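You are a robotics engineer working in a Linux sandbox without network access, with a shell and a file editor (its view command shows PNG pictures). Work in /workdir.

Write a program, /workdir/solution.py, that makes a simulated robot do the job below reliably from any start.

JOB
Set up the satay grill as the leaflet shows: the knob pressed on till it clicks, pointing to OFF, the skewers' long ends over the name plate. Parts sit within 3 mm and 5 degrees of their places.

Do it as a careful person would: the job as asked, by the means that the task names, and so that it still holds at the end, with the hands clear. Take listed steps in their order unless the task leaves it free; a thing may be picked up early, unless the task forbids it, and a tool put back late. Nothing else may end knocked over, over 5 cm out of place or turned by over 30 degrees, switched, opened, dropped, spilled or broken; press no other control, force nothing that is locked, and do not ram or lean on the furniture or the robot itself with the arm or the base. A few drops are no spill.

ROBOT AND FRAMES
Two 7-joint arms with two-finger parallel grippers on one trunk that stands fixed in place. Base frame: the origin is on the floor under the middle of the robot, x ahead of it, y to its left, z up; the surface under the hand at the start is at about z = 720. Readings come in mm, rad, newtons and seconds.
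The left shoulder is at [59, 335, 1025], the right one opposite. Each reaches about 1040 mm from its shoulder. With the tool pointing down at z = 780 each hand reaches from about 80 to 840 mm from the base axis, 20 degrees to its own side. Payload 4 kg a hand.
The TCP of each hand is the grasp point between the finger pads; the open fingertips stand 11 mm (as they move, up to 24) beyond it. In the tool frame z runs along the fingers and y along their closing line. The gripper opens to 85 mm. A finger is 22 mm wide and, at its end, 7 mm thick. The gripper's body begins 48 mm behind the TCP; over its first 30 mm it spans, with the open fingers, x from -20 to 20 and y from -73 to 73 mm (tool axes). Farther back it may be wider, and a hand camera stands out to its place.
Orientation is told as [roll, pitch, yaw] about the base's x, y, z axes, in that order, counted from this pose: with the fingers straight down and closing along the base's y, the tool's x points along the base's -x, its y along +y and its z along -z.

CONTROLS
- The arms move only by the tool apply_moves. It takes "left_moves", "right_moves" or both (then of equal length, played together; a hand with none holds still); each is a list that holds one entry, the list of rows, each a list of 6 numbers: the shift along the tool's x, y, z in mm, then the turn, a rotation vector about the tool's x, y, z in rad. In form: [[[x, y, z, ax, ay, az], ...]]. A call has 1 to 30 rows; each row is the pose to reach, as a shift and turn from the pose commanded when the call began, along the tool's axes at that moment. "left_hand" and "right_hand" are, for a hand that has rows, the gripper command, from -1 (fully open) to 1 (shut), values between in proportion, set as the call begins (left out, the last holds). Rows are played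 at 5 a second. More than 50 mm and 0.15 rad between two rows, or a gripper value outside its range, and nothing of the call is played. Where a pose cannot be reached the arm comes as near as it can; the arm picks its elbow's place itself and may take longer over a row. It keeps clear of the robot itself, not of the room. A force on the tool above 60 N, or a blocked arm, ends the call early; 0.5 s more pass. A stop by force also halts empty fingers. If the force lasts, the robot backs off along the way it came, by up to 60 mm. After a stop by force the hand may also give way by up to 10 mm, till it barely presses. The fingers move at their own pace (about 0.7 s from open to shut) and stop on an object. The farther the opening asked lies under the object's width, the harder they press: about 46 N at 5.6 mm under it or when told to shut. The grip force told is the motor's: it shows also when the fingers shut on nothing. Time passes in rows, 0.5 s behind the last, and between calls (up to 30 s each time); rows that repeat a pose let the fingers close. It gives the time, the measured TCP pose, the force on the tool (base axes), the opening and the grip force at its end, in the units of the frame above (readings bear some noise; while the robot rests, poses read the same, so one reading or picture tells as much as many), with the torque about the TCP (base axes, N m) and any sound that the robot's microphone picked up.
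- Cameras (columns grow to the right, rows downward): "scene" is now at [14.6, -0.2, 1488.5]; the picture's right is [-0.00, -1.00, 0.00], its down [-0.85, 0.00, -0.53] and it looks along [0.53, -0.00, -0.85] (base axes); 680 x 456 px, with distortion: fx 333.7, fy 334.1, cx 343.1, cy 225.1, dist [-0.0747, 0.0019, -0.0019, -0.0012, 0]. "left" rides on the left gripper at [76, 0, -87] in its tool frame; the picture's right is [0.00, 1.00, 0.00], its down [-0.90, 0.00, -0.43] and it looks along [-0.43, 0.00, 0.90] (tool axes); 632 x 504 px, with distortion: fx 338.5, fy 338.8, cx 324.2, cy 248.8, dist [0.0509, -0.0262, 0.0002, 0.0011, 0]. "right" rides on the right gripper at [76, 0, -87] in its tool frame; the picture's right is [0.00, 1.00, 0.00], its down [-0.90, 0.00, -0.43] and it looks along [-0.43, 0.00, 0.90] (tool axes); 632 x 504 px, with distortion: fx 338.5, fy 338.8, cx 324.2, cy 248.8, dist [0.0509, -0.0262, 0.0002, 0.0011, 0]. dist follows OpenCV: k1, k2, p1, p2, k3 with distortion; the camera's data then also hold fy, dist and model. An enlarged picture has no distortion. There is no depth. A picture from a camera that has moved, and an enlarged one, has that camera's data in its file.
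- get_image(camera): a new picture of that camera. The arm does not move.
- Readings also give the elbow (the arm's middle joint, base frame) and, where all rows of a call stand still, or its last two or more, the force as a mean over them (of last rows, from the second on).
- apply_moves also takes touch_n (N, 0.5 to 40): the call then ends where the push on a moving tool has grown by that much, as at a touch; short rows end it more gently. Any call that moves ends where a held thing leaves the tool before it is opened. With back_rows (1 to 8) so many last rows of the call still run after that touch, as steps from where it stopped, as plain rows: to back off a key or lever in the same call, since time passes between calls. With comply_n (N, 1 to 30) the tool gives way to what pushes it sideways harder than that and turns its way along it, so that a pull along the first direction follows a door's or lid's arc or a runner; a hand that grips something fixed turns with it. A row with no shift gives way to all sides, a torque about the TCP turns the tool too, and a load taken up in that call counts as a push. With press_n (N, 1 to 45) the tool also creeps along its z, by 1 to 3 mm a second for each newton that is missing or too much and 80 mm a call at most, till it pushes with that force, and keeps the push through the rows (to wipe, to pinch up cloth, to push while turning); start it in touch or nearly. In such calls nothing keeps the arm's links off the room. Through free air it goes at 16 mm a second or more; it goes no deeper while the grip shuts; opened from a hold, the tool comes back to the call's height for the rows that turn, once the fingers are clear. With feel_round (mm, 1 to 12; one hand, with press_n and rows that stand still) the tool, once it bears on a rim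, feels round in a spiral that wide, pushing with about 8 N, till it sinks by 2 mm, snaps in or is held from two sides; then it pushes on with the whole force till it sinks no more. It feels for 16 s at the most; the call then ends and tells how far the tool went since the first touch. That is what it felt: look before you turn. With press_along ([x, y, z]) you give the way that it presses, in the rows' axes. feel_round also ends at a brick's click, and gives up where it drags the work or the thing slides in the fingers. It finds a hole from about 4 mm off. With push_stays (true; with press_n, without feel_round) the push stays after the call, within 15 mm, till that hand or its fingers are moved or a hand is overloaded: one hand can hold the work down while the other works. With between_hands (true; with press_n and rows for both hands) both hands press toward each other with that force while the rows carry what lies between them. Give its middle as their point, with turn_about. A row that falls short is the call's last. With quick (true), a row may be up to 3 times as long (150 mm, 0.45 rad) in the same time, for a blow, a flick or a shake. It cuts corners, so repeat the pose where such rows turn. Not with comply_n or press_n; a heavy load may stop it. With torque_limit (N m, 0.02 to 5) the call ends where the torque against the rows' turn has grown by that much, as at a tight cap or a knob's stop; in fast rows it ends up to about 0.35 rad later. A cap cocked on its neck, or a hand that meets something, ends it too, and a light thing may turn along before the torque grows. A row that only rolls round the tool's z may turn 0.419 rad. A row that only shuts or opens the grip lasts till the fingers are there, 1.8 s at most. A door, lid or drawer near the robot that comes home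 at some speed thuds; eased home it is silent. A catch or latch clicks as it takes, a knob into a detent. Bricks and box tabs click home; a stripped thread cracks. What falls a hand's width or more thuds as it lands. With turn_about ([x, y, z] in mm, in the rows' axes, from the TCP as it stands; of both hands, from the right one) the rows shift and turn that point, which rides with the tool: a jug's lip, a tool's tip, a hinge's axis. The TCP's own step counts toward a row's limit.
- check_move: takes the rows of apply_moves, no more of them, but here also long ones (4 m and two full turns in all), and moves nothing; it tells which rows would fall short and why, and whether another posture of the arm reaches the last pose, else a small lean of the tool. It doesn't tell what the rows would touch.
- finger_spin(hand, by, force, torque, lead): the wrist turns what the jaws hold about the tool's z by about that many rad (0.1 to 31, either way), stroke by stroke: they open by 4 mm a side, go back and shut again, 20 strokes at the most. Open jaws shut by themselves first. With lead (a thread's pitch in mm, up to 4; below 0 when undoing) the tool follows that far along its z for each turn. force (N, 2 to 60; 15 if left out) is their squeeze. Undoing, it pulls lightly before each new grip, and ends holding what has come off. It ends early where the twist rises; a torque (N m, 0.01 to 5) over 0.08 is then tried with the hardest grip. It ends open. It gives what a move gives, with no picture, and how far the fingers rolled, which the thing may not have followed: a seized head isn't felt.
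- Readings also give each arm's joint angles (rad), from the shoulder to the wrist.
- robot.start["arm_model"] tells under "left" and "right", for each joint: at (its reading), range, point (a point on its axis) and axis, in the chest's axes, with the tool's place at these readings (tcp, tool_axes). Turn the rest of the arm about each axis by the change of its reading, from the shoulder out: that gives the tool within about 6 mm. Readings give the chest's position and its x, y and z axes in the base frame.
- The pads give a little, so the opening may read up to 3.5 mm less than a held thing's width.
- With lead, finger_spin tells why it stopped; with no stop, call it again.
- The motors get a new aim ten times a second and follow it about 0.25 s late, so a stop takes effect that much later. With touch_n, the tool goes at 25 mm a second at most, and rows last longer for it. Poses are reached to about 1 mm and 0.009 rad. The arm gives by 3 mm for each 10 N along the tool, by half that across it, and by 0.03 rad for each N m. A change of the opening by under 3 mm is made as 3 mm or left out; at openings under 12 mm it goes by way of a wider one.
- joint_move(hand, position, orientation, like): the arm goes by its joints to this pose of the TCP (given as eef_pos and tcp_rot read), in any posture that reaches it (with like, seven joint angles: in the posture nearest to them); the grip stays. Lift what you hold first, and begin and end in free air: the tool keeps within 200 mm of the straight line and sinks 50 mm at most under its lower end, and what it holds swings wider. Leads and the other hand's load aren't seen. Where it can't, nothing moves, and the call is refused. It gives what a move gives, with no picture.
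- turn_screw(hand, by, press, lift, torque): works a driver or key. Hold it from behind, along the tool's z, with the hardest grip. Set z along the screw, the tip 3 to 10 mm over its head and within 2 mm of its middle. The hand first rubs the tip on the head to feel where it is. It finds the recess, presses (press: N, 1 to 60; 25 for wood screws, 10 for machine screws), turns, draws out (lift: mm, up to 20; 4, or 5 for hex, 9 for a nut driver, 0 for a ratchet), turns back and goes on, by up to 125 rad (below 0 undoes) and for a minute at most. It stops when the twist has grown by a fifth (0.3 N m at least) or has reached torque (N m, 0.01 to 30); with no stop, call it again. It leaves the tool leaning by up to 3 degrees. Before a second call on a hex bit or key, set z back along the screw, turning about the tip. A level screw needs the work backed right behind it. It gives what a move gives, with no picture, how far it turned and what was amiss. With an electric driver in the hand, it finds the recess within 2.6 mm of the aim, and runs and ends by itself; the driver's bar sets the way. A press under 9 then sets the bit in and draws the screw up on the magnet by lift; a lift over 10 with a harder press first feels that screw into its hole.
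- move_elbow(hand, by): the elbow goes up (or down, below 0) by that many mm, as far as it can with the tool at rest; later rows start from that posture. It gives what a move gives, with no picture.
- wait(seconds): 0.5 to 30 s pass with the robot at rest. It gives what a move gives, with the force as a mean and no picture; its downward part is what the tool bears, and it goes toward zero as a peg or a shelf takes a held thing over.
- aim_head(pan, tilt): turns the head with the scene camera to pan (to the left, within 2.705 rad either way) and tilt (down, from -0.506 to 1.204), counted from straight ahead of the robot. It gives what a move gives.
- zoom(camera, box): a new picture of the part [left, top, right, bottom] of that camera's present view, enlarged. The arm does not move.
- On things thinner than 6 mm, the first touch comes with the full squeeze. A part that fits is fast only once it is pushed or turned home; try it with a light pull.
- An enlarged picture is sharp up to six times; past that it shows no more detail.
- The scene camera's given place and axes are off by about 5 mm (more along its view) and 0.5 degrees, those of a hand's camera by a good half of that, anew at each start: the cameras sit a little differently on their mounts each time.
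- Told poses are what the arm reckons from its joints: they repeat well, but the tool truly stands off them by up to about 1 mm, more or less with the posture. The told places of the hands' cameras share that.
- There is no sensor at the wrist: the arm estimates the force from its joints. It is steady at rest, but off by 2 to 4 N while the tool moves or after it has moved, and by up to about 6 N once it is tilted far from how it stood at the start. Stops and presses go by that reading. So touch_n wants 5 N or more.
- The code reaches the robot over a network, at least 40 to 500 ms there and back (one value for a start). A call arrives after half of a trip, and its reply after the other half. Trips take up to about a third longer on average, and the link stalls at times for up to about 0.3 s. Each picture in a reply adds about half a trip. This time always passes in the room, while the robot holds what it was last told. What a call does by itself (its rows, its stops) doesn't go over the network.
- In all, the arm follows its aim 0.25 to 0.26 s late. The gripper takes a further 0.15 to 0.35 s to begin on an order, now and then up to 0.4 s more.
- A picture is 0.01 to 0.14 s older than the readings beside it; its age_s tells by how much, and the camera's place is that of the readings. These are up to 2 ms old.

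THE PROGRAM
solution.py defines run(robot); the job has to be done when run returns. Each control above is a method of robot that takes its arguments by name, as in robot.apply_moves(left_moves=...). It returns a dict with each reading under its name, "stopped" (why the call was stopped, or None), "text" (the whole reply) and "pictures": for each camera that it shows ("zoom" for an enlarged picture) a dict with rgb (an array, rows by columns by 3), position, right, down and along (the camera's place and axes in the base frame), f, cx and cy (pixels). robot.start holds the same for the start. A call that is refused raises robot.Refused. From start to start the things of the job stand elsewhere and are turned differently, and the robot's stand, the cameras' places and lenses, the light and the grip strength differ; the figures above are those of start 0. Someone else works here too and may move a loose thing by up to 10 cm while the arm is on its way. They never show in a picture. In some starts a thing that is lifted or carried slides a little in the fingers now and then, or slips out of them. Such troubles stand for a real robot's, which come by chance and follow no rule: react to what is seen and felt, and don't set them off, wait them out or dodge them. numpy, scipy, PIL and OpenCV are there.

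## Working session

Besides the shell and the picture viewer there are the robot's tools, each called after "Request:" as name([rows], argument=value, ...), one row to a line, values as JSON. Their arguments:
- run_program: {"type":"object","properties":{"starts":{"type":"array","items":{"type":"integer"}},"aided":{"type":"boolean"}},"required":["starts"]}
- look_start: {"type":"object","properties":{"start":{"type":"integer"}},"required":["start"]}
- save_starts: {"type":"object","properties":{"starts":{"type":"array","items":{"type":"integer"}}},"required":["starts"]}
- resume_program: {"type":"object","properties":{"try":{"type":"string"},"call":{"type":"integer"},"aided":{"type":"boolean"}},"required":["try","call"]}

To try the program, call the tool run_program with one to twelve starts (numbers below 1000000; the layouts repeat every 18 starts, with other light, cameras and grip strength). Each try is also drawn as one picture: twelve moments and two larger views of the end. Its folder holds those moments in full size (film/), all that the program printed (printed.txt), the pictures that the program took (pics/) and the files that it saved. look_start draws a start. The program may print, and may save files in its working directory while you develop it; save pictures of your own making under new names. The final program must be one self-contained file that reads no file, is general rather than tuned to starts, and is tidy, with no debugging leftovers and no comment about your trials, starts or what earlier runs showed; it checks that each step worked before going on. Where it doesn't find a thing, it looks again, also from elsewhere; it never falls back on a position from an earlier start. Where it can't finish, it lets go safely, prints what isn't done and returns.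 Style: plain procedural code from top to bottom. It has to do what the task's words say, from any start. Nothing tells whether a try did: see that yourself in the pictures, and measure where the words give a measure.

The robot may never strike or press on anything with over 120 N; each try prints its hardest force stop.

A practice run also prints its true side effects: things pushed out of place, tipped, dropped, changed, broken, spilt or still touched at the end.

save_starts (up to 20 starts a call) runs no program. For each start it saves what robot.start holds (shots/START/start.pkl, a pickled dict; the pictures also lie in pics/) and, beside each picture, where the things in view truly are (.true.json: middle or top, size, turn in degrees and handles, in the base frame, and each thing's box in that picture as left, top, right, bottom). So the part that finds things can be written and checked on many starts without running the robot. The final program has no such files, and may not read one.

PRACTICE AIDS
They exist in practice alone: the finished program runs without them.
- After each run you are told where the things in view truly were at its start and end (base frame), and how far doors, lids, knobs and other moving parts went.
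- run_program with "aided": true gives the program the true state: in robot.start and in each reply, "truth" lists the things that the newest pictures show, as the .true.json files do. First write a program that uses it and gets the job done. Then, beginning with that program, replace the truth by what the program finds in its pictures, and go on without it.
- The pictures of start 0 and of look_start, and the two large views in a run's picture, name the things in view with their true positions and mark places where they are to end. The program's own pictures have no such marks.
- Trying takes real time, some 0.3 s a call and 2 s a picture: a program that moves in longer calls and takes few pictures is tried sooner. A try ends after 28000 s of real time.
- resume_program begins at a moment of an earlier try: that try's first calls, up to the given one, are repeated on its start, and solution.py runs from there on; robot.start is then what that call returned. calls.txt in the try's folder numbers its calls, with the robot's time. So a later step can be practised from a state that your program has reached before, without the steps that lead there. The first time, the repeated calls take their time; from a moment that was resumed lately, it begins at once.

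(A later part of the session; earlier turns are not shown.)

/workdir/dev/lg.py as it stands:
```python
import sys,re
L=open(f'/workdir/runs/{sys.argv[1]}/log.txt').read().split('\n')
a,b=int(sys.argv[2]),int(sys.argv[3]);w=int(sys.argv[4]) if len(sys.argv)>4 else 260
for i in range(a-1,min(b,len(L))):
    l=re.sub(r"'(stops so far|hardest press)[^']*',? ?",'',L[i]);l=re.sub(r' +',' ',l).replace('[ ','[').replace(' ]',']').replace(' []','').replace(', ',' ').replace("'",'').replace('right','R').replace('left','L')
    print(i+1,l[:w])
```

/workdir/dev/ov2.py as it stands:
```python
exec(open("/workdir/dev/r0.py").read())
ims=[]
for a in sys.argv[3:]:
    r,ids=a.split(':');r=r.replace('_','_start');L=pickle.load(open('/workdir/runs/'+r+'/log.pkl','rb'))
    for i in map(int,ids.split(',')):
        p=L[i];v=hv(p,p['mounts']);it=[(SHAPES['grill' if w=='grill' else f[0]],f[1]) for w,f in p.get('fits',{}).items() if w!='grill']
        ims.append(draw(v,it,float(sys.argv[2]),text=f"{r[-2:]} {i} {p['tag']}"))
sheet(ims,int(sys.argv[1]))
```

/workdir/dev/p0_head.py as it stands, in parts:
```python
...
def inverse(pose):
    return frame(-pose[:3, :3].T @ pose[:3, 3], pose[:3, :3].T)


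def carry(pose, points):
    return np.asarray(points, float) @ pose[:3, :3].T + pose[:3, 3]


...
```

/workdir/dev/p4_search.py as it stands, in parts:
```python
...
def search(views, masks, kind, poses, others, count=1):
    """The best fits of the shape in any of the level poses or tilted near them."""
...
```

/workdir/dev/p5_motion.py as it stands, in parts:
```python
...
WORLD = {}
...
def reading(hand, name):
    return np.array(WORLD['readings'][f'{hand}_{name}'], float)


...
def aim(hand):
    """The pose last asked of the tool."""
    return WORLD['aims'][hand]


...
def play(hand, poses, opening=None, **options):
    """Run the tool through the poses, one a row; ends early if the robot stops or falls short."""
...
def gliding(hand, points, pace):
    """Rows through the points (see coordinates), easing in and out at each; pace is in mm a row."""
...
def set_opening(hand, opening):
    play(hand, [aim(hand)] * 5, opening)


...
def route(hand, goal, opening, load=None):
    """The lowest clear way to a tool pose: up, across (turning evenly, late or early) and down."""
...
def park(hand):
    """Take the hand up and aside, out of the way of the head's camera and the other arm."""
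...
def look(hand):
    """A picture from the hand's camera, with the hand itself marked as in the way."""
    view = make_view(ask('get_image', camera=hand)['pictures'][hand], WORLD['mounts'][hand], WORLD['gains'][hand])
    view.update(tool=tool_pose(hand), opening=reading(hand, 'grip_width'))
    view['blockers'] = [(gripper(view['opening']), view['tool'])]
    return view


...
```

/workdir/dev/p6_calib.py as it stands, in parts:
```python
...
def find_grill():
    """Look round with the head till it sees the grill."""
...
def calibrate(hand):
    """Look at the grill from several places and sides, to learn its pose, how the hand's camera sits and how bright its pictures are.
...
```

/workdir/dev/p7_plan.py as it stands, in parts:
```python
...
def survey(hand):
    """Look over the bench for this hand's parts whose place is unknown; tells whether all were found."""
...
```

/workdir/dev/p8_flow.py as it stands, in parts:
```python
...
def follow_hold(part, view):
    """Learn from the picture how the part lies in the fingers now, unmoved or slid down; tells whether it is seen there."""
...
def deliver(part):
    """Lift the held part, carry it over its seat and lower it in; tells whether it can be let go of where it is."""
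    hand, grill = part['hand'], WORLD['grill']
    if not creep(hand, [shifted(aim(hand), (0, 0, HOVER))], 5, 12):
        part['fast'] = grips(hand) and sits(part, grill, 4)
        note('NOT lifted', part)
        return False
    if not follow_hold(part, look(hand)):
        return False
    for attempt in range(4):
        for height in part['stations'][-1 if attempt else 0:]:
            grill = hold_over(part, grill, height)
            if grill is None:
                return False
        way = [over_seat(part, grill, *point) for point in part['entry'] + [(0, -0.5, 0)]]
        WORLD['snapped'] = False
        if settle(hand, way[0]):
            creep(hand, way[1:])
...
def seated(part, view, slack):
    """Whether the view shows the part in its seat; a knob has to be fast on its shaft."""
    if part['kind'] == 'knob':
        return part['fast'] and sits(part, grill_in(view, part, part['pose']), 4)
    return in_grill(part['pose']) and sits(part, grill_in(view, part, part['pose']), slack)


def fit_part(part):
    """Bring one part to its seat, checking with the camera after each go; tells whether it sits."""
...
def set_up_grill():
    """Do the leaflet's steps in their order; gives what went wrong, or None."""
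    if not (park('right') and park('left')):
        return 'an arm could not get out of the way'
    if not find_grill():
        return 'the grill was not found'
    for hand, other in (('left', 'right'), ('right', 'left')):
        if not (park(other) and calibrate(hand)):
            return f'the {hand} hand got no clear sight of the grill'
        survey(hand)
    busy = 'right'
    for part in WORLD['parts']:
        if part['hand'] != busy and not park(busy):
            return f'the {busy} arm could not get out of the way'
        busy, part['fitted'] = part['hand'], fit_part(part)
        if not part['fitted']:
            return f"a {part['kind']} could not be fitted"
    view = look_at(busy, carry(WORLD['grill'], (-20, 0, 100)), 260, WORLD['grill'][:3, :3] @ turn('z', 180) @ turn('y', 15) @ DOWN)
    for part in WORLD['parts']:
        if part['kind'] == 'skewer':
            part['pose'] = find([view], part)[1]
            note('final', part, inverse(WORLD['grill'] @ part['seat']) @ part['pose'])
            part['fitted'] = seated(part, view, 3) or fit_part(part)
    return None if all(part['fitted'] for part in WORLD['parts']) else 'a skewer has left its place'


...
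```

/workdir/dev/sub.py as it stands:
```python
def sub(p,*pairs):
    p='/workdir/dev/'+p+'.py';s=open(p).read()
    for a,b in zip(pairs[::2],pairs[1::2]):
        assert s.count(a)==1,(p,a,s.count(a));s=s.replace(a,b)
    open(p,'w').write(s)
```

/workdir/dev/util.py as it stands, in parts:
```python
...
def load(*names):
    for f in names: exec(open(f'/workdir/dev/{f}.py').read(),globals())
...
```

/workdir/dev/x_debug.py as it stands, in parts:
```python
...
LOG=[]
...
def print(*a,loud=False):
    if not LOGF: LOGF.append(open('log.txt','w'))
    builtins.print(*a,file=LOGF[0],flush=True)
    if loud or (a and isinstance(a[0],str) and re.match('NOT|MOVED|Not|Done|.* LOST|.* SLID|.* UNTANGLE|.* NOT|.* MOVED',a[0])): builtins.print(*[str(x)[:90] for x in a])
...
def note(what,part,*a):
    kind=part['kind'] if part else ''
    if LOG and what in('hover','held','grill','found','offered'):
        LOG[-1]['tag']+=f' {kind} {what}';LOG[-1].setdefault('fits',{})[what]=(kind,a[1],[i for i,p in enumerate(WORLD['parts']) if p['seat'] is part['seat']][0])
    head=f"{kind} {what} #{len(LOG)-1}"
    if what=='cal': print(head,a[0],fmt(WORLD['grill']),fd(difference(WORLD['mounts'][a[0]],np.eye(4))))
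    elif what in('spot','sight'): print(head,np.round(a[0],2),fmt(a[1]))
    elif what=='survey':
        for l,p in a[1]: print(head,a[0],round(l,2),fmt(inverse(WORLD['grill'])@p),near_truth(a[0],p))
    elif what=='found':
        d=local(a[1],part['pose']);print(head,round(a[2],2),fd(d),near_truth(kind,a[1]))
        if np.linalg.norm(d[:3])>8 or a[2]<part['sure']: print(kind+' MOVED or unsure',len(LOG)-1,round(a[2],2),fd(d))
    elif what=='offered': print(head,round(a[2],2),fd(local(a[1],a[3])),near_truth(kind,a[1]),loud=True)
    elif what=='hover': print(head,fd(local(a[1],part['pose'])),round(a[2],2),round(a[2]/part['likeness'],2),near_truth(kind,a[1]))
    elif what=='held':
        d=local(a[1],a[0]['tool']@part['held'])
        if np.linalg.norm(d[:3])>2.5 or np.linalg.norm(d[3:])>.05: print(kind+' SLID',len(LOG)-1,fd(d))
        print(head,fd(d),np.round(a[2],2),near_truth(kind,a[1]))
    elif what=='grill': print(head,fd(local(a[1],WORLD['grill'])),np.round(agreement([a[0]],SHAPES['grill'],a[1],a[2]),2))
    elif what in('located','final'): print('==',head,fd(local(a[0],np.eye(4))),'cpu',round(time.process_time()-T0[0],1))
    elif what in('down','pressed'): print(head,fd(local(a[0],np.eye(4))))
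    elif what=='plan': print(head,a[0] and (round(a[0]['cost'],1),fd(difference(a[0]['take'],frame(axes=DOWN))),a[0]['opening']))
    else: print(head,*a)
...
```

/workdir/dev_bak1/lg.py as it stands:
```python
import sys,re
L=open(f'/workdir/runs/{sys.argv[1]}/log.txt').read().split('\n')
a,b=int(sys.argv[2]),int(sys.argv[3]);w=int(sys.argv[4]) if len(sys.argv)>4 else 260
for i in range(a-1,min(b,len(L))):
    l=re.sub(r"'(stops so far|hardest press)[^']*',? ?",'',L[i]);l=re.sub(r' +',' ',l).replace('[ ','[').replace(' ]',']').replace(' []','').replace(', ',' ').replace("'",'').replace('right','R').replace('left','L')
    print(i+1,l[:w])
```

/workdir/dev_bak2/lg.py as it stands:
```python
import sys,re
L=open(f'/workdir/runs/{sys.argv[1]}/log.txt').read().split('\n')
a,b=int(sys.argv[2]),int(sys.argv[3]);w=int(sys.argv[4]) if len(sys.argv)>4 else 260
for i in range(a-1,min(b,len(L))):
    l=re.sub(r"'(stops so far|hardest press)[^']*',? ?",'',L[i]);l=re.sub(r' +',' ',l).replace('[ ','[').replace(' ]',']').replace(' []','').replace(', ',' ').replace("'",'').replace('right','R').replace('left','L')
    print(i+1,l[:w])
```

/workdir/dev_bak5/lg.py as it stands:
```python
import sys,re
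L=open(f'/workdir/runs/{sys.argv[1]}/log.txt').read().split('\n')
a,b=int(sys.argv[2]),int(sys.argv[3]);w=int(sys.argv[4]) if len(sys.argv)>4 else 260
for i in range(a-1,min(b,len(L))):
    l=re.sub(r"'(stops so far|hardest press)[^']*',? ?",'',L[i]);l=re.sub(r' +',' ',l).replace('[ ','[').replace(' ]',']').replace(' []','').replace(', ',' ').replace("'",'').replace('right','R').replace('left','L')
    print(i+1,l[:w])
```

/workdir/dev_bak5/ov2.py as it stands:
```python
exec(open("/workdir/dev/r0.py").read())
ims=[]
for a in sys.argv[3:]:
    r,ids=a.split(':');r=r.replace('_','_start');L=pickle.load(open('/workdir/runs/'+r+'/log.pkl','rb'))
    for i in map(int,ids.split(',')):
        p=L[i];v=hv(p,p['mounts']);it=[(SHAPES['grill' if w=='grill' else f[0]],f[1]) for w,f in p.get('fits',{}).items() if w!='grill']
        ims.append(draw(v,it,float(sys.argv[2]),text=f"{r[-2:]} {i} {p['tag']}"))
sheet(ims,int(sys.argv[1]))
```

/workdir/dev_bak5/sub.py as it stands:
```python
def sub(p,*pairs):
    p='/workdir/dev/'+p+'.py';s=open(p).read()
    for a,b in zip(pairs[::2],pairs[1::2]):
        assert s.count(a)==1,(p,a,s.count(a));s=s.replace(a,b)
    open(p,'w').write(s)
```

```bash
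cd /workdir; export OMP_NUM_THREADS=1 OPENBLAS_NUM_THREADS=1; grep "^skewer \(held\|grill\|down\)\|== skewer\|cal #" runs/022_start83/log.txt | sed -e 's/  */ /g' -e 's/\[ /[/g' | cut -c1-100 | tail -36
```

```text
skewer down #70 [-0.4 0.04 0.32] [-0.01 0.04 -0.23]
== skewer located #71 [0.16 0.96 -0.11] [-0. 0. -0.28] cpu 136.3
skewer grill #71 [-0.85 -0.5 0.26] [-0.01 0.01 0.09] [0.66 3049.91]
== skewer located #72 [26.41 -305.73 -89.25] [-0.02 0.02 90.19] cpu 137.8
skewer held #74 [-0.04 -0.05 -0.05] [0. 0.04 -0.29] [0.47] 
skewer held #75 [0.06 0.5 0.07] [0. -0.06 0.11] [0.49] 
skewer grill #75 [-0.52 -0.63 0.2 ] [-0. -0.01 0.1 ] [0.65 818.93]
skewer down #75 [-0.2 -0.31 -0.46] [0.22 -0.08 -0.04]
== skewer located #76 [-0.07 0.62 -0.03] [-0. 0.02 0.25] cpu 140.0
skewer grill #76 [-0.56 -0.6 0.2 ] [-0.01 0.01 0.09] [0.67 2518.97]
== skewer located #77 [-23.47 -268.06 -89.27] [-0.02 0.02 90.13] cpu 141.6
skewer held #79 [0.03 0.34 -0.01] [-0. -0.01 -0.23] [0.45] 
skewer held #80 [0.05 0.15 0.03] [-0. -0.03 0.06] [0.55] 
skewer grill #80 [0.03 -0.19 -0.07] [0.01 0. 0.11] [0.64 599.19]
skewer down #80 [-0.89 -1.07 0.63] [0.12 0.25 0.35]
== skewer located #81 [-0.76 -0.04 -0.32] [-0. 0.03 0.08] cpu 144.6
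skewer grill #81 [-0.55 -0.46 0.39] [-0. 0. 0.13] [0.73 1923.26]
== skewer located #82 [-73.6 -230.24 -89.19] [-0.02 0.02 90.09] cpu 146.6
skewer held #84 [0.03 -0.17 0.02] [-0. -0.02 -0.02] [0.45] 
skewer held #85 [-0. 0.65 -0.02] [-0. 0.01 -0.09] [0.56] 
skewer grill #85 [-0.83 -0.56 0.26] [-0.01 -0. 0.12] [0.73 698.41]
skewer down #85 [-0.4 0.68 0.27] [-0.12 -0.02 -0.01]
== skewer located #86 [0.21 1.54 0.05] [0.01 0.02 0.16] cpu 149.2
skewer grill #86 [-0.58 -0.5 0.33] [-0.01 0. 0.15] [0.76 1298.88]
== skewer final #87 [-0.63 0.83 0.08] [0. -0.01 0.74] cpu 150.5
skewer grill #87 [-0.7 -0.33 0.06] [-0. -0.01 0.1 ] [0.6 3406.39]
== skewer final #87 [-0.65 0.58 -0.13] [-0.01 0. 0.69] cpu 151.7
skewer grill #87 [-0.7 -0.33 0.05] [-0. -0.01 0.1 ] [0.6 3409.38]
== skewer final #87 [-0.3 1.15 -0.2 ] [-0. 0.01 -0.13] cpu 153.0
skewer grill #87 [-0.7 -0.33 0.06] [-0. -0.01 0.1 ] [0.6 3412.37]
== skewer final #87 [-0.31 0.13 -0.06] [0. 0.02 0.04] cpu 154.2
skewer grill #87 [-0.7 -0.33 0.05] [-0. -0.01 0.1 ] [0.6 3409.38]
== skewer final #87 [-1.21 -0. -0.44] [0. 0.01 0.36] cpu 155.4
skewer grill #87 [-0.7 -0.33 0.05] [-0. -0.01 0.1 ] [0.6 3415.36]
== skewer final #87 [0.34 0.89 0.04] [0.01 0.03 0.39] cpu 158.8
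skewer grill #87 [-0.7 -0.33 0.06] [-0. -0.01 0.1 ] [0.6 3418.35]
```

```bash
cd /workdir; export OMP_NUM_THREADS=1 OPENBLAS_NUM_THREADS=1; n=$(grep -n "^tent hover" runs/022_start79/log.txt | head -1 | cut -d: -f1); python3 dev/lg.py 022_start79 $n $((n+48)) 135; python3 dev/ov2.py 4 0.55 022_79:29,30,31,32,35,36,37,38
```

```text
117 tent hover #28 [-0.19 0.04 0.15] [-0. 0.01 -0.02] 0.56 0.97 
118  [257.4] R n=6 {touch_n: 12} pos [484.7 -301.7 803.1] rot [-0.004 -0.182 -3.14] F [-0.4 1.0 0.5] w 16.8 0.1 elb -314.0 q [0.08 0.71 0.0
119  [258.9] R n=3 {touch_n: 12} pos [483.7 -301.6 803.4] rot [-0.004 -0.173 -3.14] F [-0.4 0.8 -0.1] w 16.8 0.1 elb -314.1 q [0.08 0.7 0.0
120  [261.6] R n=9 {touch_n: 9} pos [479.6 -301.6 779.5] rot [-0.004 -0.173 -3.138] F [-0.5 0.9 -0.4] w 16.8 0.1 elb -313.9 q [0.08 0.74 0.
121  [264.1] R n=5 {R_hand: 1.0} pos [479.6 -301.6 779.5] rot [-0.004 -0.173 -3.14] F [-0.5 0.8 -0.6] w 6.0 35.2 elb -313.9 q [0.08 0.74 0.
122  [267.2] R n=11 {touch_n: 12} pos [479.5 -302.0 821.2] rot [-0.004 -0.173 -3.14] F [-0.8 2.3 -0.5] w 5.2 34.1 elb -315.1 q [0.08 0.66 0
123 tent SLID 29 [0.1 -0.65 -11.82] [-0.06 -0.37 -0.05]
124 tent held #29 [0.1 -0.65 -11.82] [-0.06 -0.37 -0.05] [0.07 0.52 0.52] 
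125  [273.0] R n=26 {} pos [589.1 -34.6 905.8] rot [-0.012 -0.136 2.031] F [0.1 1.0 0.6] w 0.0 29.5 elb -172.1 q [0.56 0.81 0.26 1.1 -0.34 
126  [275.3] R n=5 {R_hand: 0.65} pos [589.1 -34.5 905.8] rot [-0.012 -0.136 2.031] F [0.2 1.3 1.0] w 14.8 0.1 elb -172.1 q [0.56 0.81 0.26
127  [278.3] R n=10 {touch_n: 15} pos [591.1 -39.7 947.3] rot [-0.012 -0.136 2.031] F [0.7 1.4 -0.8] w 14.8 0.0 elb -179.8 q [0.55 0.78 0.2
128  [283.0] R n=10 {R_hand: -1.0} pos [569.2 4.1 883.3] rot [-0.014 0.569 2.025] F [0.9 1.2 -0.5] w 85.2 0.1 elb -18.9 q [1.05 1.03 0.56 0
129 tent found #30 0.34 [-34.25 51.13 25.89] [0.9 2.62 64.03] 
130 tent MOVED or unsure 30 0.34 [-34.25 51.13 25.89] [0.9 2.62 64.03]
131  [293.4] R n=18 {R_hand: -1.0} pos [610.9 16.0 917.8] rot [0.002 0.173 -2.527] F [-0.8 -0.1 0.3] w 85.2 0.1 elb -189.9 q [0.5 0.79 -0.1
132 tent found #31 0.22 [14.58 17.61 -25.14] [-0.05 -0.01 0.55] 
133 tent MOVED or unsure 31 0.22 [14.58 17.61 -25.14] [-0.05 -0.01 0.55]
134  [305.5] R n=9 {R_hand: -1.0} pos [615.5 12.8 917.7] rot [0.002 0.171 -1.913] F [0.1 1.2 -0.1] w 85.2 0.1 elb -222.2 q [0.37 0.85 -0.3 
135 tent found #32 0.25 [17.96 24.76 -25.25] [0. 0.04 -3.55] 
136 tent MOVED or unsure 32 0.25 [17.96 24.76 -25.25] [0. 0.04 -3.55]
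137  [318.9] R n=14 {R_hand: -1.0} pos [441.8 -5.1 1025.3] rot [-0.002 0.348 3.14] F [0.3 1.4 -0.2] w 85.2 0.0 elb -228.1 q [0.94 0.32 0.1 
138  [323.1] R n=12 {R_hand: -1.0} pos [441.3 -325.2 1025.5] rot [0.0 0.346 3.141] F [0.5 1.2 -0.4] w 85.2 0.1 elb -341.0 q [0.41 -0.04 0.3
139  [327.6] R n=14 {R_hand: -1.0} pos [514.4 -321.4 1025.0] rot [0.0 0.346 1.923] F [0.4 2.1 0.2] w 85.2 0.0 elb -248.0 q [0.63 0.35 0.53 
140  survey #35 tent 0.25 [-62.6 -101.4 -0.4] yaw -1.54 tilt 0.1 
141  [339.2] R n=14 {R_hand: -1.0} pos [534.5 -76.3 851.7] rot [0.316 0.502 -3.014] F [0.5 0.3 -0.2] w 85.2 0.1 elb -100.9 q [1.03 0.69 0.3
142 tent found #36 0.35 [11.56 24.76 84.86] [-0.08 0.16 -79.99] 
143 tent MOVED or unsure 36 0.35 [11.56 24.76 84.86] [-0.08 0.16 -79.99]
144  [347.6] R n=13 {R_hand: -1.0} pos [581.5 -90.4 919.1] rot [-0.007 0.176 -2.04] F [-0.3 0.6 -0.4] w 85.2 0.1 elb -316.0 q [0.08 0.7 -0.
145 tent found #37 0.34 [0.04 0.03 0.44] [-0.06 -0.01 0.05] 
146 tent MOVED or unsure 37 0.34 [0.04 0.03 0.44] [-0.06 -0.01 0.05]
147  [358.7] R n=9 {R_hand: -1.0} pos [577.7 -86.8 920.1] rot [-0.006 0.175 -2.641] F [-0.1 1.4 -0.7] w 85.2 0.1 elb -274.0 q [0.25 0.63 -0
148 tent found #38 0.56 [0.4 -1.61 -11.61] [-15.03 -0.68 -0.05] 
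149 tent MOVED or unsure 38 0.56 [0.4 -1.61 -11.61] [-15.03 -0.68 -0.05]
150 == tent located #38 [161.62 -52.04 15.26] [-15.12 -1.79 8.42] cpu 115.0
151 tent grill #38 [0.01 0.36 -0.13] [-0. -0. 0.01] [0.66 3811.33]
152 tent plan #38 (np.float64(10.5) [595.7 -84.85 850.79] [-5.92 18.48 -82.18] 17)
153  [364.6] R n=5 {R_hand: 0.6} pos [577.7 -86.8 920.0] rot [-0.006 0.173 -2.641] F [-0.2 1.4 -0.7] w 17.2 0.1 elb -274.0 q [0.25 0.63 -0.
154  [368.3] R n=14 {R_hand: 0.6} pos [607.1 -89.8 890.9] rot [-0.27 0.159 -1.471] F [-0.1 1.1 0.4] w 17.2 0.0 elb -289.9 q [0.13 1.08 -0.6
155 tent hover #39 [-0.16 -0.42 -0.2] [0.05 -0. -0.09] 0.5 0.89 
156  [371.3] R n=6 {touch_n: 12} pos [601.4 -87.9 873.9] rot [-0.27 0.159 -1.471] F [-0.1 0.9 -0.1] w 17.2 0.0 elb -293.2 q [0.12 1.08 -0.6
157  [374.0] R n=9 {touch_n: 9} pos [595.3 -85.0 850.3] rot [-0.27 0.159 -1.471] F [-0.2 0.6 0.3] w 17.2 0.1 elb -295.0 q [0.11 1.09 -0.61 
158  [376.3] R n=5 {R_hand: 1.0} pos [595.3 -85.0 850.5] rot [-0.27 0.161 -1.471] F [-0.3 0.2 0.3] w 6.0 35.3 elb -295.0 q [0.11 1.09 -0.61
159  [379.4] R n=11 {touch_n: 12} pos [594.9 -85.2 892.9] rot [-0.268 0.159 -1.471] F [-0.6 0.0 -1.0] w 6.0 35.8 elb -293.0 q [0.12 1.05 -0
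160 tent held #40 [-0.01 -0.12 -0.88] [0.01 -0.39 -0.03] [0.53 0.49 0.5] 
161  [383.3] R n=10 {} pos [635.8 74.3 880.0] rot [0.003 0.185 -1.57] F [1.2 0.7 -0.7] w 6.0 36.0 elb -196.1 q [0.39 1.09 -0.56 0.7 0.35 1.
162 tent held #41 [0.14 0.03 -0.56] [-0. -0.09 -0.07] [0.53 0.49 0.49] 
163 tent grill #41 [-0.42 0.6 0.1] [-0.01 -0. -0.01] [0.78 1022.82]
164  [386.8] R n=8 {touch_n: 12} pos [629.6 74.6 877.6] rot [0.174 0.18 -1.539] F [-0.2 1.7 -0.8] w 6.0 35.4 elb -208.1 q [0.38 0.96 -0.51 
165  [392.7] R n=25 {touch_n: 9} pos [635.3 74.8 837.8] rot [-0.002 0.182 -1.571] F [0.3 0.9 0.3] w 6.0 35.4 elb -195.1 q [0.38 1.13 -0.54 
```

View /workdir/pics/m.png

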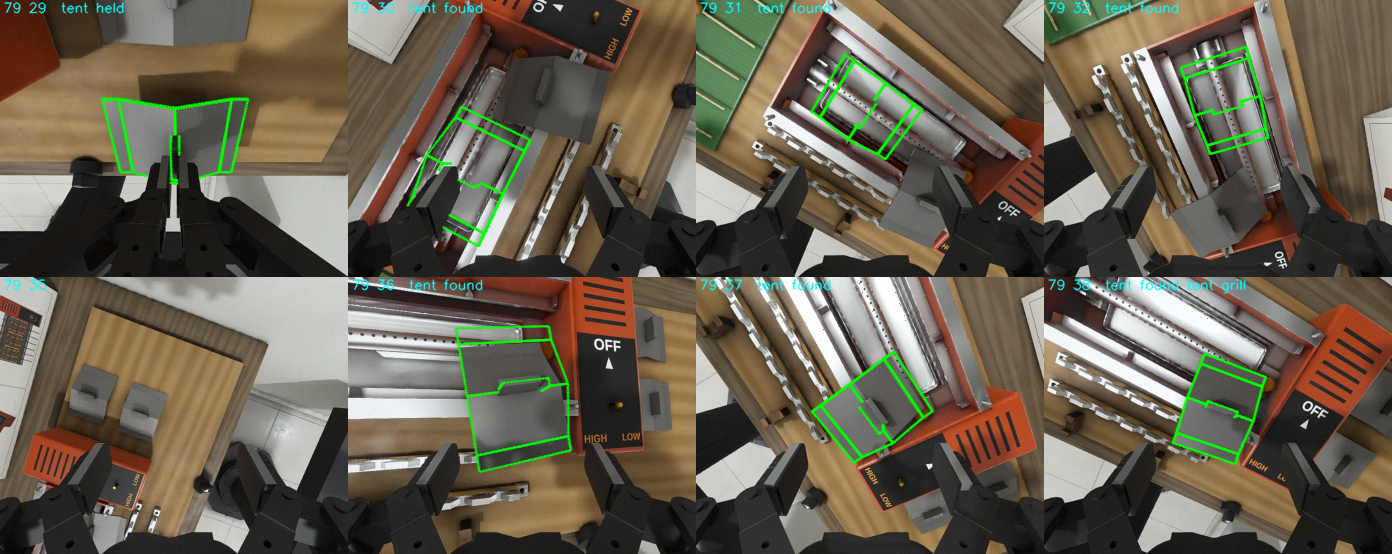

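```bash
cd /workdir; cat > dev/k8.py <<'E'
import re,glob,numpy as np
for d in sorted(glob.glob('/workdir/runs/01[0-3]_*')+glob.glob('/workdir/runs/02[0-9]_*')):
    try: L=open(d+'/log.txt').read().split('\n')
    except OSError: continue
    out=[];stage=0;w=0
    for l in L:
        if re.match(r'\w+ hover',l): stage=0;kind=l.split()[0];holding=True
        m=re.match(r'(\w+) held #\d+ \[([^\]]*)\] \[([^\]]*)\]',l)
        if m:
            stage+=1;t=np.array(m[2].split(),float);r=np.array(m[3].split(),float)
            if np.linalg.norm(t)>2.5 or np.linalg.norm(r)>2.8: out.append(f"{m[1]}@{stage} z{t[2]:.0f} r{np.linalg.norm(r):.0f}")
        m=re.match(r'\s+\[\S+\] \w+ n=\d+ (\{[^}]*\}).* w (\S+) (\S+) elb',l)
        if m:
            if float(m[2])<1 and w>1.5 and '_hand' not in m[1]: out.append(f"DROP {kind}@{stage}")
            w=float(m[2])
    if out: print(d[14:],'; '.join(out))
E
python3 dev/k8.py; cat dev/x_drop1.py dev/x_drop2.py dev/x_drop3.py b_x.sh
```

```text
010_start0 rail@2 z-3 r0; rail@2 z2 r1; rail@3 z-2 r1
010_start14 tent@2 z-7 r1; knob@2 z-3 r0
010_start17 rail@3 z-3 r0
010_start7 liner@2 z-5 r1; tent@2 z-10 r2; DROP tent@0; rail@2 z-4 r0
011_start18 liner@2 z-5 r0; tent@2 z-7 r0; rail@2 z3 r1; rail@3 z4 r2; rail@4 z-1 r6; rail@5 z6 r2; rail@1 z2 r0
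011_start24 liner@2 z-5 r1; tent@2 z-4 r0; tent@2 z-7 r0
012_start14 tent@2 z-4 r1
012_start18 tent@2 z-4 r0
012_start24 DROP skewer@1
012_start25 DROP skewer@0
013_start37 liner@2 z-6 r0; DROP tent@0
013_start38 tent@2 z-4 r0
013_start39 DROP liner@0; tent@2 z-5 r0
013_start45 DROP tent@0; tent@2 z-8 r1; DROP rail@1
020_start63 liner@1 z-3 r0
020_start64 tent@2 z-5 r0
020_start67 liner@1 z-3 r0; liner@2 z3 r0
020_start69 DROP burner@0
020_start71 liner@3 z-6 r0; rail@2 z-3 r1
021_start72 tent@1 z0 r4; knob@1 z-4 r0
021_start73 liner@2 z-3 r0
021_start76 DROP liner@1; burner@2 z-1 r3; DROP rail@0
022_start78 knob@1 z-6 r1
022_start79 tent@1 z-12 r0; DROP tent@1; knob@1 z-0 r3
022_start84 knob@1 z-6 r0; knob@2 z-3 r3
022_start86 liner@1 z-11 r1; tent@2 z-4 r1

def set_up_grill():
    park('right');park('left');find_grill();calibrate('right');survey('right')
    rng=np.random.default_rng(int(abs(WORLD['robot'].start['left_eef_pos'][0])*10))
    for i in (7,5,6,2,0,1):
        part=WORLD['parts'][i];hand='right'
        if locate(part) is None: print('NOT located',part['kind']);continue
        plan=plan_grasp(part)
        if not pick(part,plan,0.6): print('NOT picked');continue
        h=rng.uniform(40,130);creep(hand,[shifted(aim(hand),(0,0,42))],5,12)
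        goal=shifted(aim(hand),(0,0,h-42));rows=straight(aim(hand),goal,20)
        play(hand,rows+[goal]*2)
        set_opening(hand,part['width']+8);ask('wait',seconds=2);part['held']=None
        tag=part['kind']
        for yaw in (180,140):
            look_at(hand,carry(part['pose'],(0,0,0)),part['distance']+20,turn('z',yaw)@DOWN);LOG[-1]['tag']=f'drop {tag}';LOG[-1]['part']=i
        c=carry(part['pose'],part['model']['box'].mean(0));ts=truths(tag)
        t=min(ts,key=lambda t:np.linalg.norm(t['centre']-c)) if ts else None
        print('DROP',tag,round(h),len(LOG)-1,t and ((t['centre']-c).round(0),t['tilt']),loud=True)
    return 'test'

def set_up_grill():
    park('right');park('left');find_grill();calibrate('left');park('left');calibrate('right');survey('right')
    rng=np.random.default_rng(int(abs(WORLD['robot'].start['left_eef_pos'][0])*10))
    global deliver
    plain=deliver;todo={}
    def deliver(part):
        hand=part['hand']
        if id(part) not in todo: return plain(part)
        h,roll=todo.pop(id(part));creep(hand,[shifted(aim(hand),(0,0,42))],5,12)
        up=shifted(aim(hand),(0,0,h-42));P=up@part['held'];goal=P@frame(axes=turn('x',roll-roll_of(P)))@inverse(part['held'])
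        play(hand,straight(aim(hand),goal,15)+[goal]*2)
        set_opening(hand,part['width']+10);set_opening(hand,0);print('DROPPED',part['kind'],round(h),round(roll),loud=True)
        return False
    for i in (1,5,6):
        part=WORLD['parts'][i]
        todo[id(part)]=(rng.uniform(70,110),rng.choice([-1,1])*rng.uniform(15,25)) if i>1 else (rng.uniform(45,100),rng.choice([-1,1])*rng.uniform(0,6))
        part['fitted']=fit_part(part);print('FITTED',part['kind'],part['fitted'],loud=True)
        if part['hand']=='left': park('left')
    return 'test'

def set_up_grill():
    park('right');park('left');find_grill();calibrate('left');park('left');calibrate('right');survey('right')
    rng=np.random.default_rng(int(abs(WORLD['robot'].start['left_eef_pos'][0])*10)+1)
    part=WORLD['parts'][1];locate(part);s=rng.choice([-1,1])
    g=grip_pose('burner',20,1,0,-36*s);plan=dict(take=part['pose']@g,grip=g,width=16,opening=25)
    if pick(part,plan,0.4):
        P=tool_pose('right')@part['held']
        creep('right',[shifted(P,(0,0,3))@frame(axes=turn('x',a*s))@g for a in range(0,73,9)]+[P@frame(axes=turn('x',72*s))@g],6,15);let_go(part)
        print('ROLLED',s,loud=True)
    print('FITTED',fit_part(part),loud=True);part['fitted']=True
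    global deliver
    plain=deliver;todo={}
    def deliver(part):
        hand=part['hand']
        if id(part) not in todo: return plain(part)
        h,roll=todo.pop(id(part));creep(hand,[shifted(aim(hand),(0,0,42))],5,12)
        up=shifted(aim(hand),(0,0,h-42));P=up@part['held'];goal=P@frame(axes=turn('x',roll-roll_of(P)))@inverse(part['held'])
        play(hand,straight(aim(hand),goal,15)+[goal]*2)
        set_opening(hand,part['width']+10);set_opening(hand,0);print('DROPPED',part['kind'],round(h),round(roll),loud=True)
        return False
    for i in (5,6):
        part=WORLD['parts'][i]
        todo[id(part)]=(rng.uniform(70,110),rng.choice([-1,1])*rng.uniform(18,28))
        part['fitted']=fit_part(part);print('FITTED',part['kind'],part['fitted'],loud=True)
    return 'test'
cd /workdir; cat dev/p0_head.py dev/p1_solid.py dev/p2_shapes.py dev/p3_edge.py dev/p4_search.py dev/p5_motion.py dev/p6_calib.py dev/p7_plan.py dev/p8_flow.py dev/x_debug.py dev/$1.py > solution.py; python3 -m py_compile solution.py
```

```bash
cd /workdir; cat > dev/k9.py <<'E'
import re,numpy as np
T={'021_start66':[615,614,614,614,616,616],'021_start70':[565,566,567,567,567,566],'021_start72':[565,566,565,566,566,566],'021_start73':[665,665,664,666,665,664],'021_start74':[616,616,617,616,617,617],'021_start75':[566]*5+[565],'021_start76':[566,565,566,567,566,567],'021_start77':[564,565,566,565,566,566],'022_start78':[664]+[665]*5,'022_start79':[615]*6,'022_start80':[515,514,516,515,516,516],'022_start84':[617,616,617,617,617,616],'022_start86':[515,516,515,515,514,515],'022_start83':[566,567,566,567,568,566]}
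v=lambda l:float(re.search(r'\[\s*(\S+)',l)[1]);R=[]
for r,t in T.items():
    L=open(f'/workdir/runs/{r}/log.txt').read().split('\n');t=np.array(t)%50-15.4
    D=[i for i,l in enumerate(L) if l.startswith('skewer down')];F=[i for i,l in enumerate(L) if l.startswith('== skewer final')]
    if len(D)!=6: print(r,len(D));continue
    for k,(i,f) in enumerate(zip(D,F)):
        j=next(j for j in range(i,len(L)) if L[j].startswith('== skewer located'))
        R.append([t[k],-v(L[i]),-v(L[j])-v(L[j+1]),-v(L[f])-v(L[f+1]),v(L[i-1-next(n for n in range(9) if L[i-1-n].startswith('skewer grill'))]),v(L[j+1])])
R=np.array(R);np.set_printoptions(precision=2,suppress=True)
print('truth down located final grill_station grill_after');print(R.mean(0),R.std(0));print(np.corrcoef(R.T)[0])
for k in(1,2,3): print(k,(R[:,0]-R[:,k]).mean().round(2),(R[:,0]-R[:,k]).std().round(2))
print(np.sort(np.abs(R[:,2]))[-12:],np.sort(np.abs(R[:,1]))[-8:])
E
python3 dev/k9.py; n=$(grep -n "^liner hover" runs/021_start76/log.txt | head -1 | cut -d: -f1); python3 dev/lg.py 021_start76 $((n+3)) $((n+16)) 130; sed -n 60,64p runs/022_start79/calls.txt | cut -c1-200; grep -c . runs/022_start79/calls.txt; grep -i "left the\|leav\|thud" runs/022_start79/calls.txt | head -3 | cut -c1-200
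```

```text
truth down located final grill_station grill_after
[ 0.24  0.27 -0.16  0.31  0.02 -0.21] [0.92 0.38 0.85 0.9  0.66 0.67]
[1.   0.5  0.8  0.78 0.23 0.05]
1 -0.03 0.8
2 0.41 0.56
3 -0.07 0.6
[1.31 1.33 1.43 1.44 1.44 1.45 1.6  1.67 1.83 1.92 1.98 2.53] [0.76 0.78 0.82 0.89 0.95 1.02 1.04 1.16]
63  [139.7] R n=5 {R_hand: 1.0} pos [516.9 -452.9 767.4] rot [0.002 -0.002 -2.953] F [0.2 -1.0 4.4] w 12.0 39.0 elb -388.1 q [-0.18 0
64  [142.7] R n=11 {touch_n: 12} pos [516.7 -452.6 809.2] rot [0.002 -0.004 -2.953] F [-0.2 -1.1 0.3] w 12.0 38.4 elb -381.3 q [-0.18
65 liner held #18 [-0.62 -0.21 -2.15] [-0.03 -0.24 0.22] [0.65 0.65 0.61] 
66  [147.8] R n=28 {} pos [517.0 -452.7 866.2] rot [0.003 0.0 -2.953] F [-1.2 -0.1 0.3] w 0.0 30.0 elb -374.0 q [-0.17 0.58 0.14 1.69
67  [150.2] R n=5 {R_hand: 0.51} pos [516.6 -452.7 866.5] rot [0.002 -0.002 -2.953] F [-1.4 0.1 0.1] w 20.9 0.0 elb -374.0 q [-0.17 0
68  [153.1] R n=10 {touch_n: 15} pos [516.6 -452.8 908.5] rot [0.003 -0.002 -2.953] F [2.4 -0.7 0.1] w 20.9 0.1 elb -370.0 q [-0.16 0
69  [156.7] R n=10 {R_hand: -1.0} pos [514.1 -431.7 914.4] rot [0.126 0.255 -2.934] F [1.7 -2.2 2.3] w 85.3 0.0 elb -350.9 q [-0.11 0
70 liner found #19 0.76 [-0.17 -0.8 1.99] [0.14 0.27 0.09] 
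71 == liner located #19 [-448.57 68.92 -18.] [-0.03 0.07 -78.96] cpu 51.5
72 liner plan #19 (np.float64(9.4) [536.42 -449.97 767.74] [-0.04 -0.09 -168.89] 23)
73  [160.8] R n=5 {R_hand: 0.46} pos [514.1 -431.7 914.3] rot [0.126 0.255 -2.934] F [1.6 -2.2 2.4] w 23.2 0.1 elb -350.9 q [-0.11 0.
74  [164.7] R n=12 {R_hand: 0.46} pos [535.8 -450.4 809.7] rot [0.003 0.0 -2.948] F [0.7 -1.1 2.9] w 23.2 0.1 elb -382.2 q [-0.17 0.7
75 liner hover #20 [-0.22 -0.12 -0.37] [0.05 -0.06 -0.03] 0.78 1.02 
76  [167.3] R n=6 {touch_n: 12} pos [535.8 -450.2 791.2] rot [0.003 0.0 -2.948] F [1.1 -1.3 2.1] w 23.2 0.0 elb -385.0 q [-0.18 0.74 
60 183.1 s apply_moves
61 183.5 s get_image
62 191.6 s apply_moves
63 192.0 s get_image
64 197.5 s apply_moves
367
```

```bash
cd /workdir; python3 - <<'E'
exec(open('dev/sub.py').read())
sub('p8_flow','''    """Lift the held part, carry it over its seat and lower it in; tells whether it can be let go of where it is."""
    hand, grill = part['hand'], WORLD['grill']
''','''    """Lift the held part, carry it over its seat and lower it in; tells whether it can be let go of where it is.
    A part that has slid to the fingertips as it was lifted is not carried."""
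    hand, grill, gripped = part['hand'], WORLD['grill'], part['held']
''',
"    if not follow_hold(part, look(hand)):\n        return False\n    for attempt","    if not follow_hold(part, look(hand)) or np.linalg.norm((part['held'] - gripped)[:3, 3]) > 7:\n        return False\n    for attempt",
"seated(part, view, 3) or","seated(part, view, 2.3) or")
E
cat > dev/x_drop4.py <<'E'

def set_up_grill():
    park('right');park('left');find_grill();calibrate('left');survey('left');park('left');calibrate('right');survey('right')
    rng=np.random.default_rng(int(abs(WORLD['robot'].start['left_eef_pos'][0])*10)+2)
    global travel
    plain=travel;todo={}
    def travel(hand,goal,opening=None,load=None,then=()):
        if load is None or id(load) not in todo: return plain(hand,goal,opening,load,then)
        share=todo.pop(id(load));poses=gliding(hand,route(hand,goal,reading(hand,'grip_width'),load),30)
        d=np.cumsum([0]+[np.linalg.norm((b-a)[:2,3]) for a,b in zip(poses,poses[1:])]);k=max(int(np.searchsorted(d,share*d[-1]))-2,1)
        play(hand,poses[:k]);play(hand,poses[k:k+4],load['width']+7);set_opening(hand,0)
        print('DROPPED',load['kind'],round(share,2),len(LOG),carry(inverse(WORLD['grill']),(aim(hand)@load['held'])[:3,3]).round(),loud=True)
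        return False
    busy='right'
    for i,part in enumerate(WORLD['parts'][:10]):
        if part['hand']!=busy: park(busy);busy=part['hand']
        if i in (0,2,3,4,7,8,9) and rng.random()<0.75: todo[id(part)]=rng.uniform(0.3,0.95)
        part['fitted']=fit_part(part)
        if not part['fitted']:
            print('FAILED',part['kind'],len(LOG),loud=True)
            if i<2: break
    return 'test'
E
sed -i "s/if np.linalg.norm(d\[:3\])>8 or a\[2\]<part\['sure'\]: print(kind+' MOVED or unsure',len(LOG)-1,round(a\[2\],2),fd(d))/if a[2]<part['sure']: print(kind+' MOVED unsure',len(LOG)-1,round(a[2],2))/" dev/x_debug.py; sh b_x.sh x_drop4
```

```text
(no output)
```

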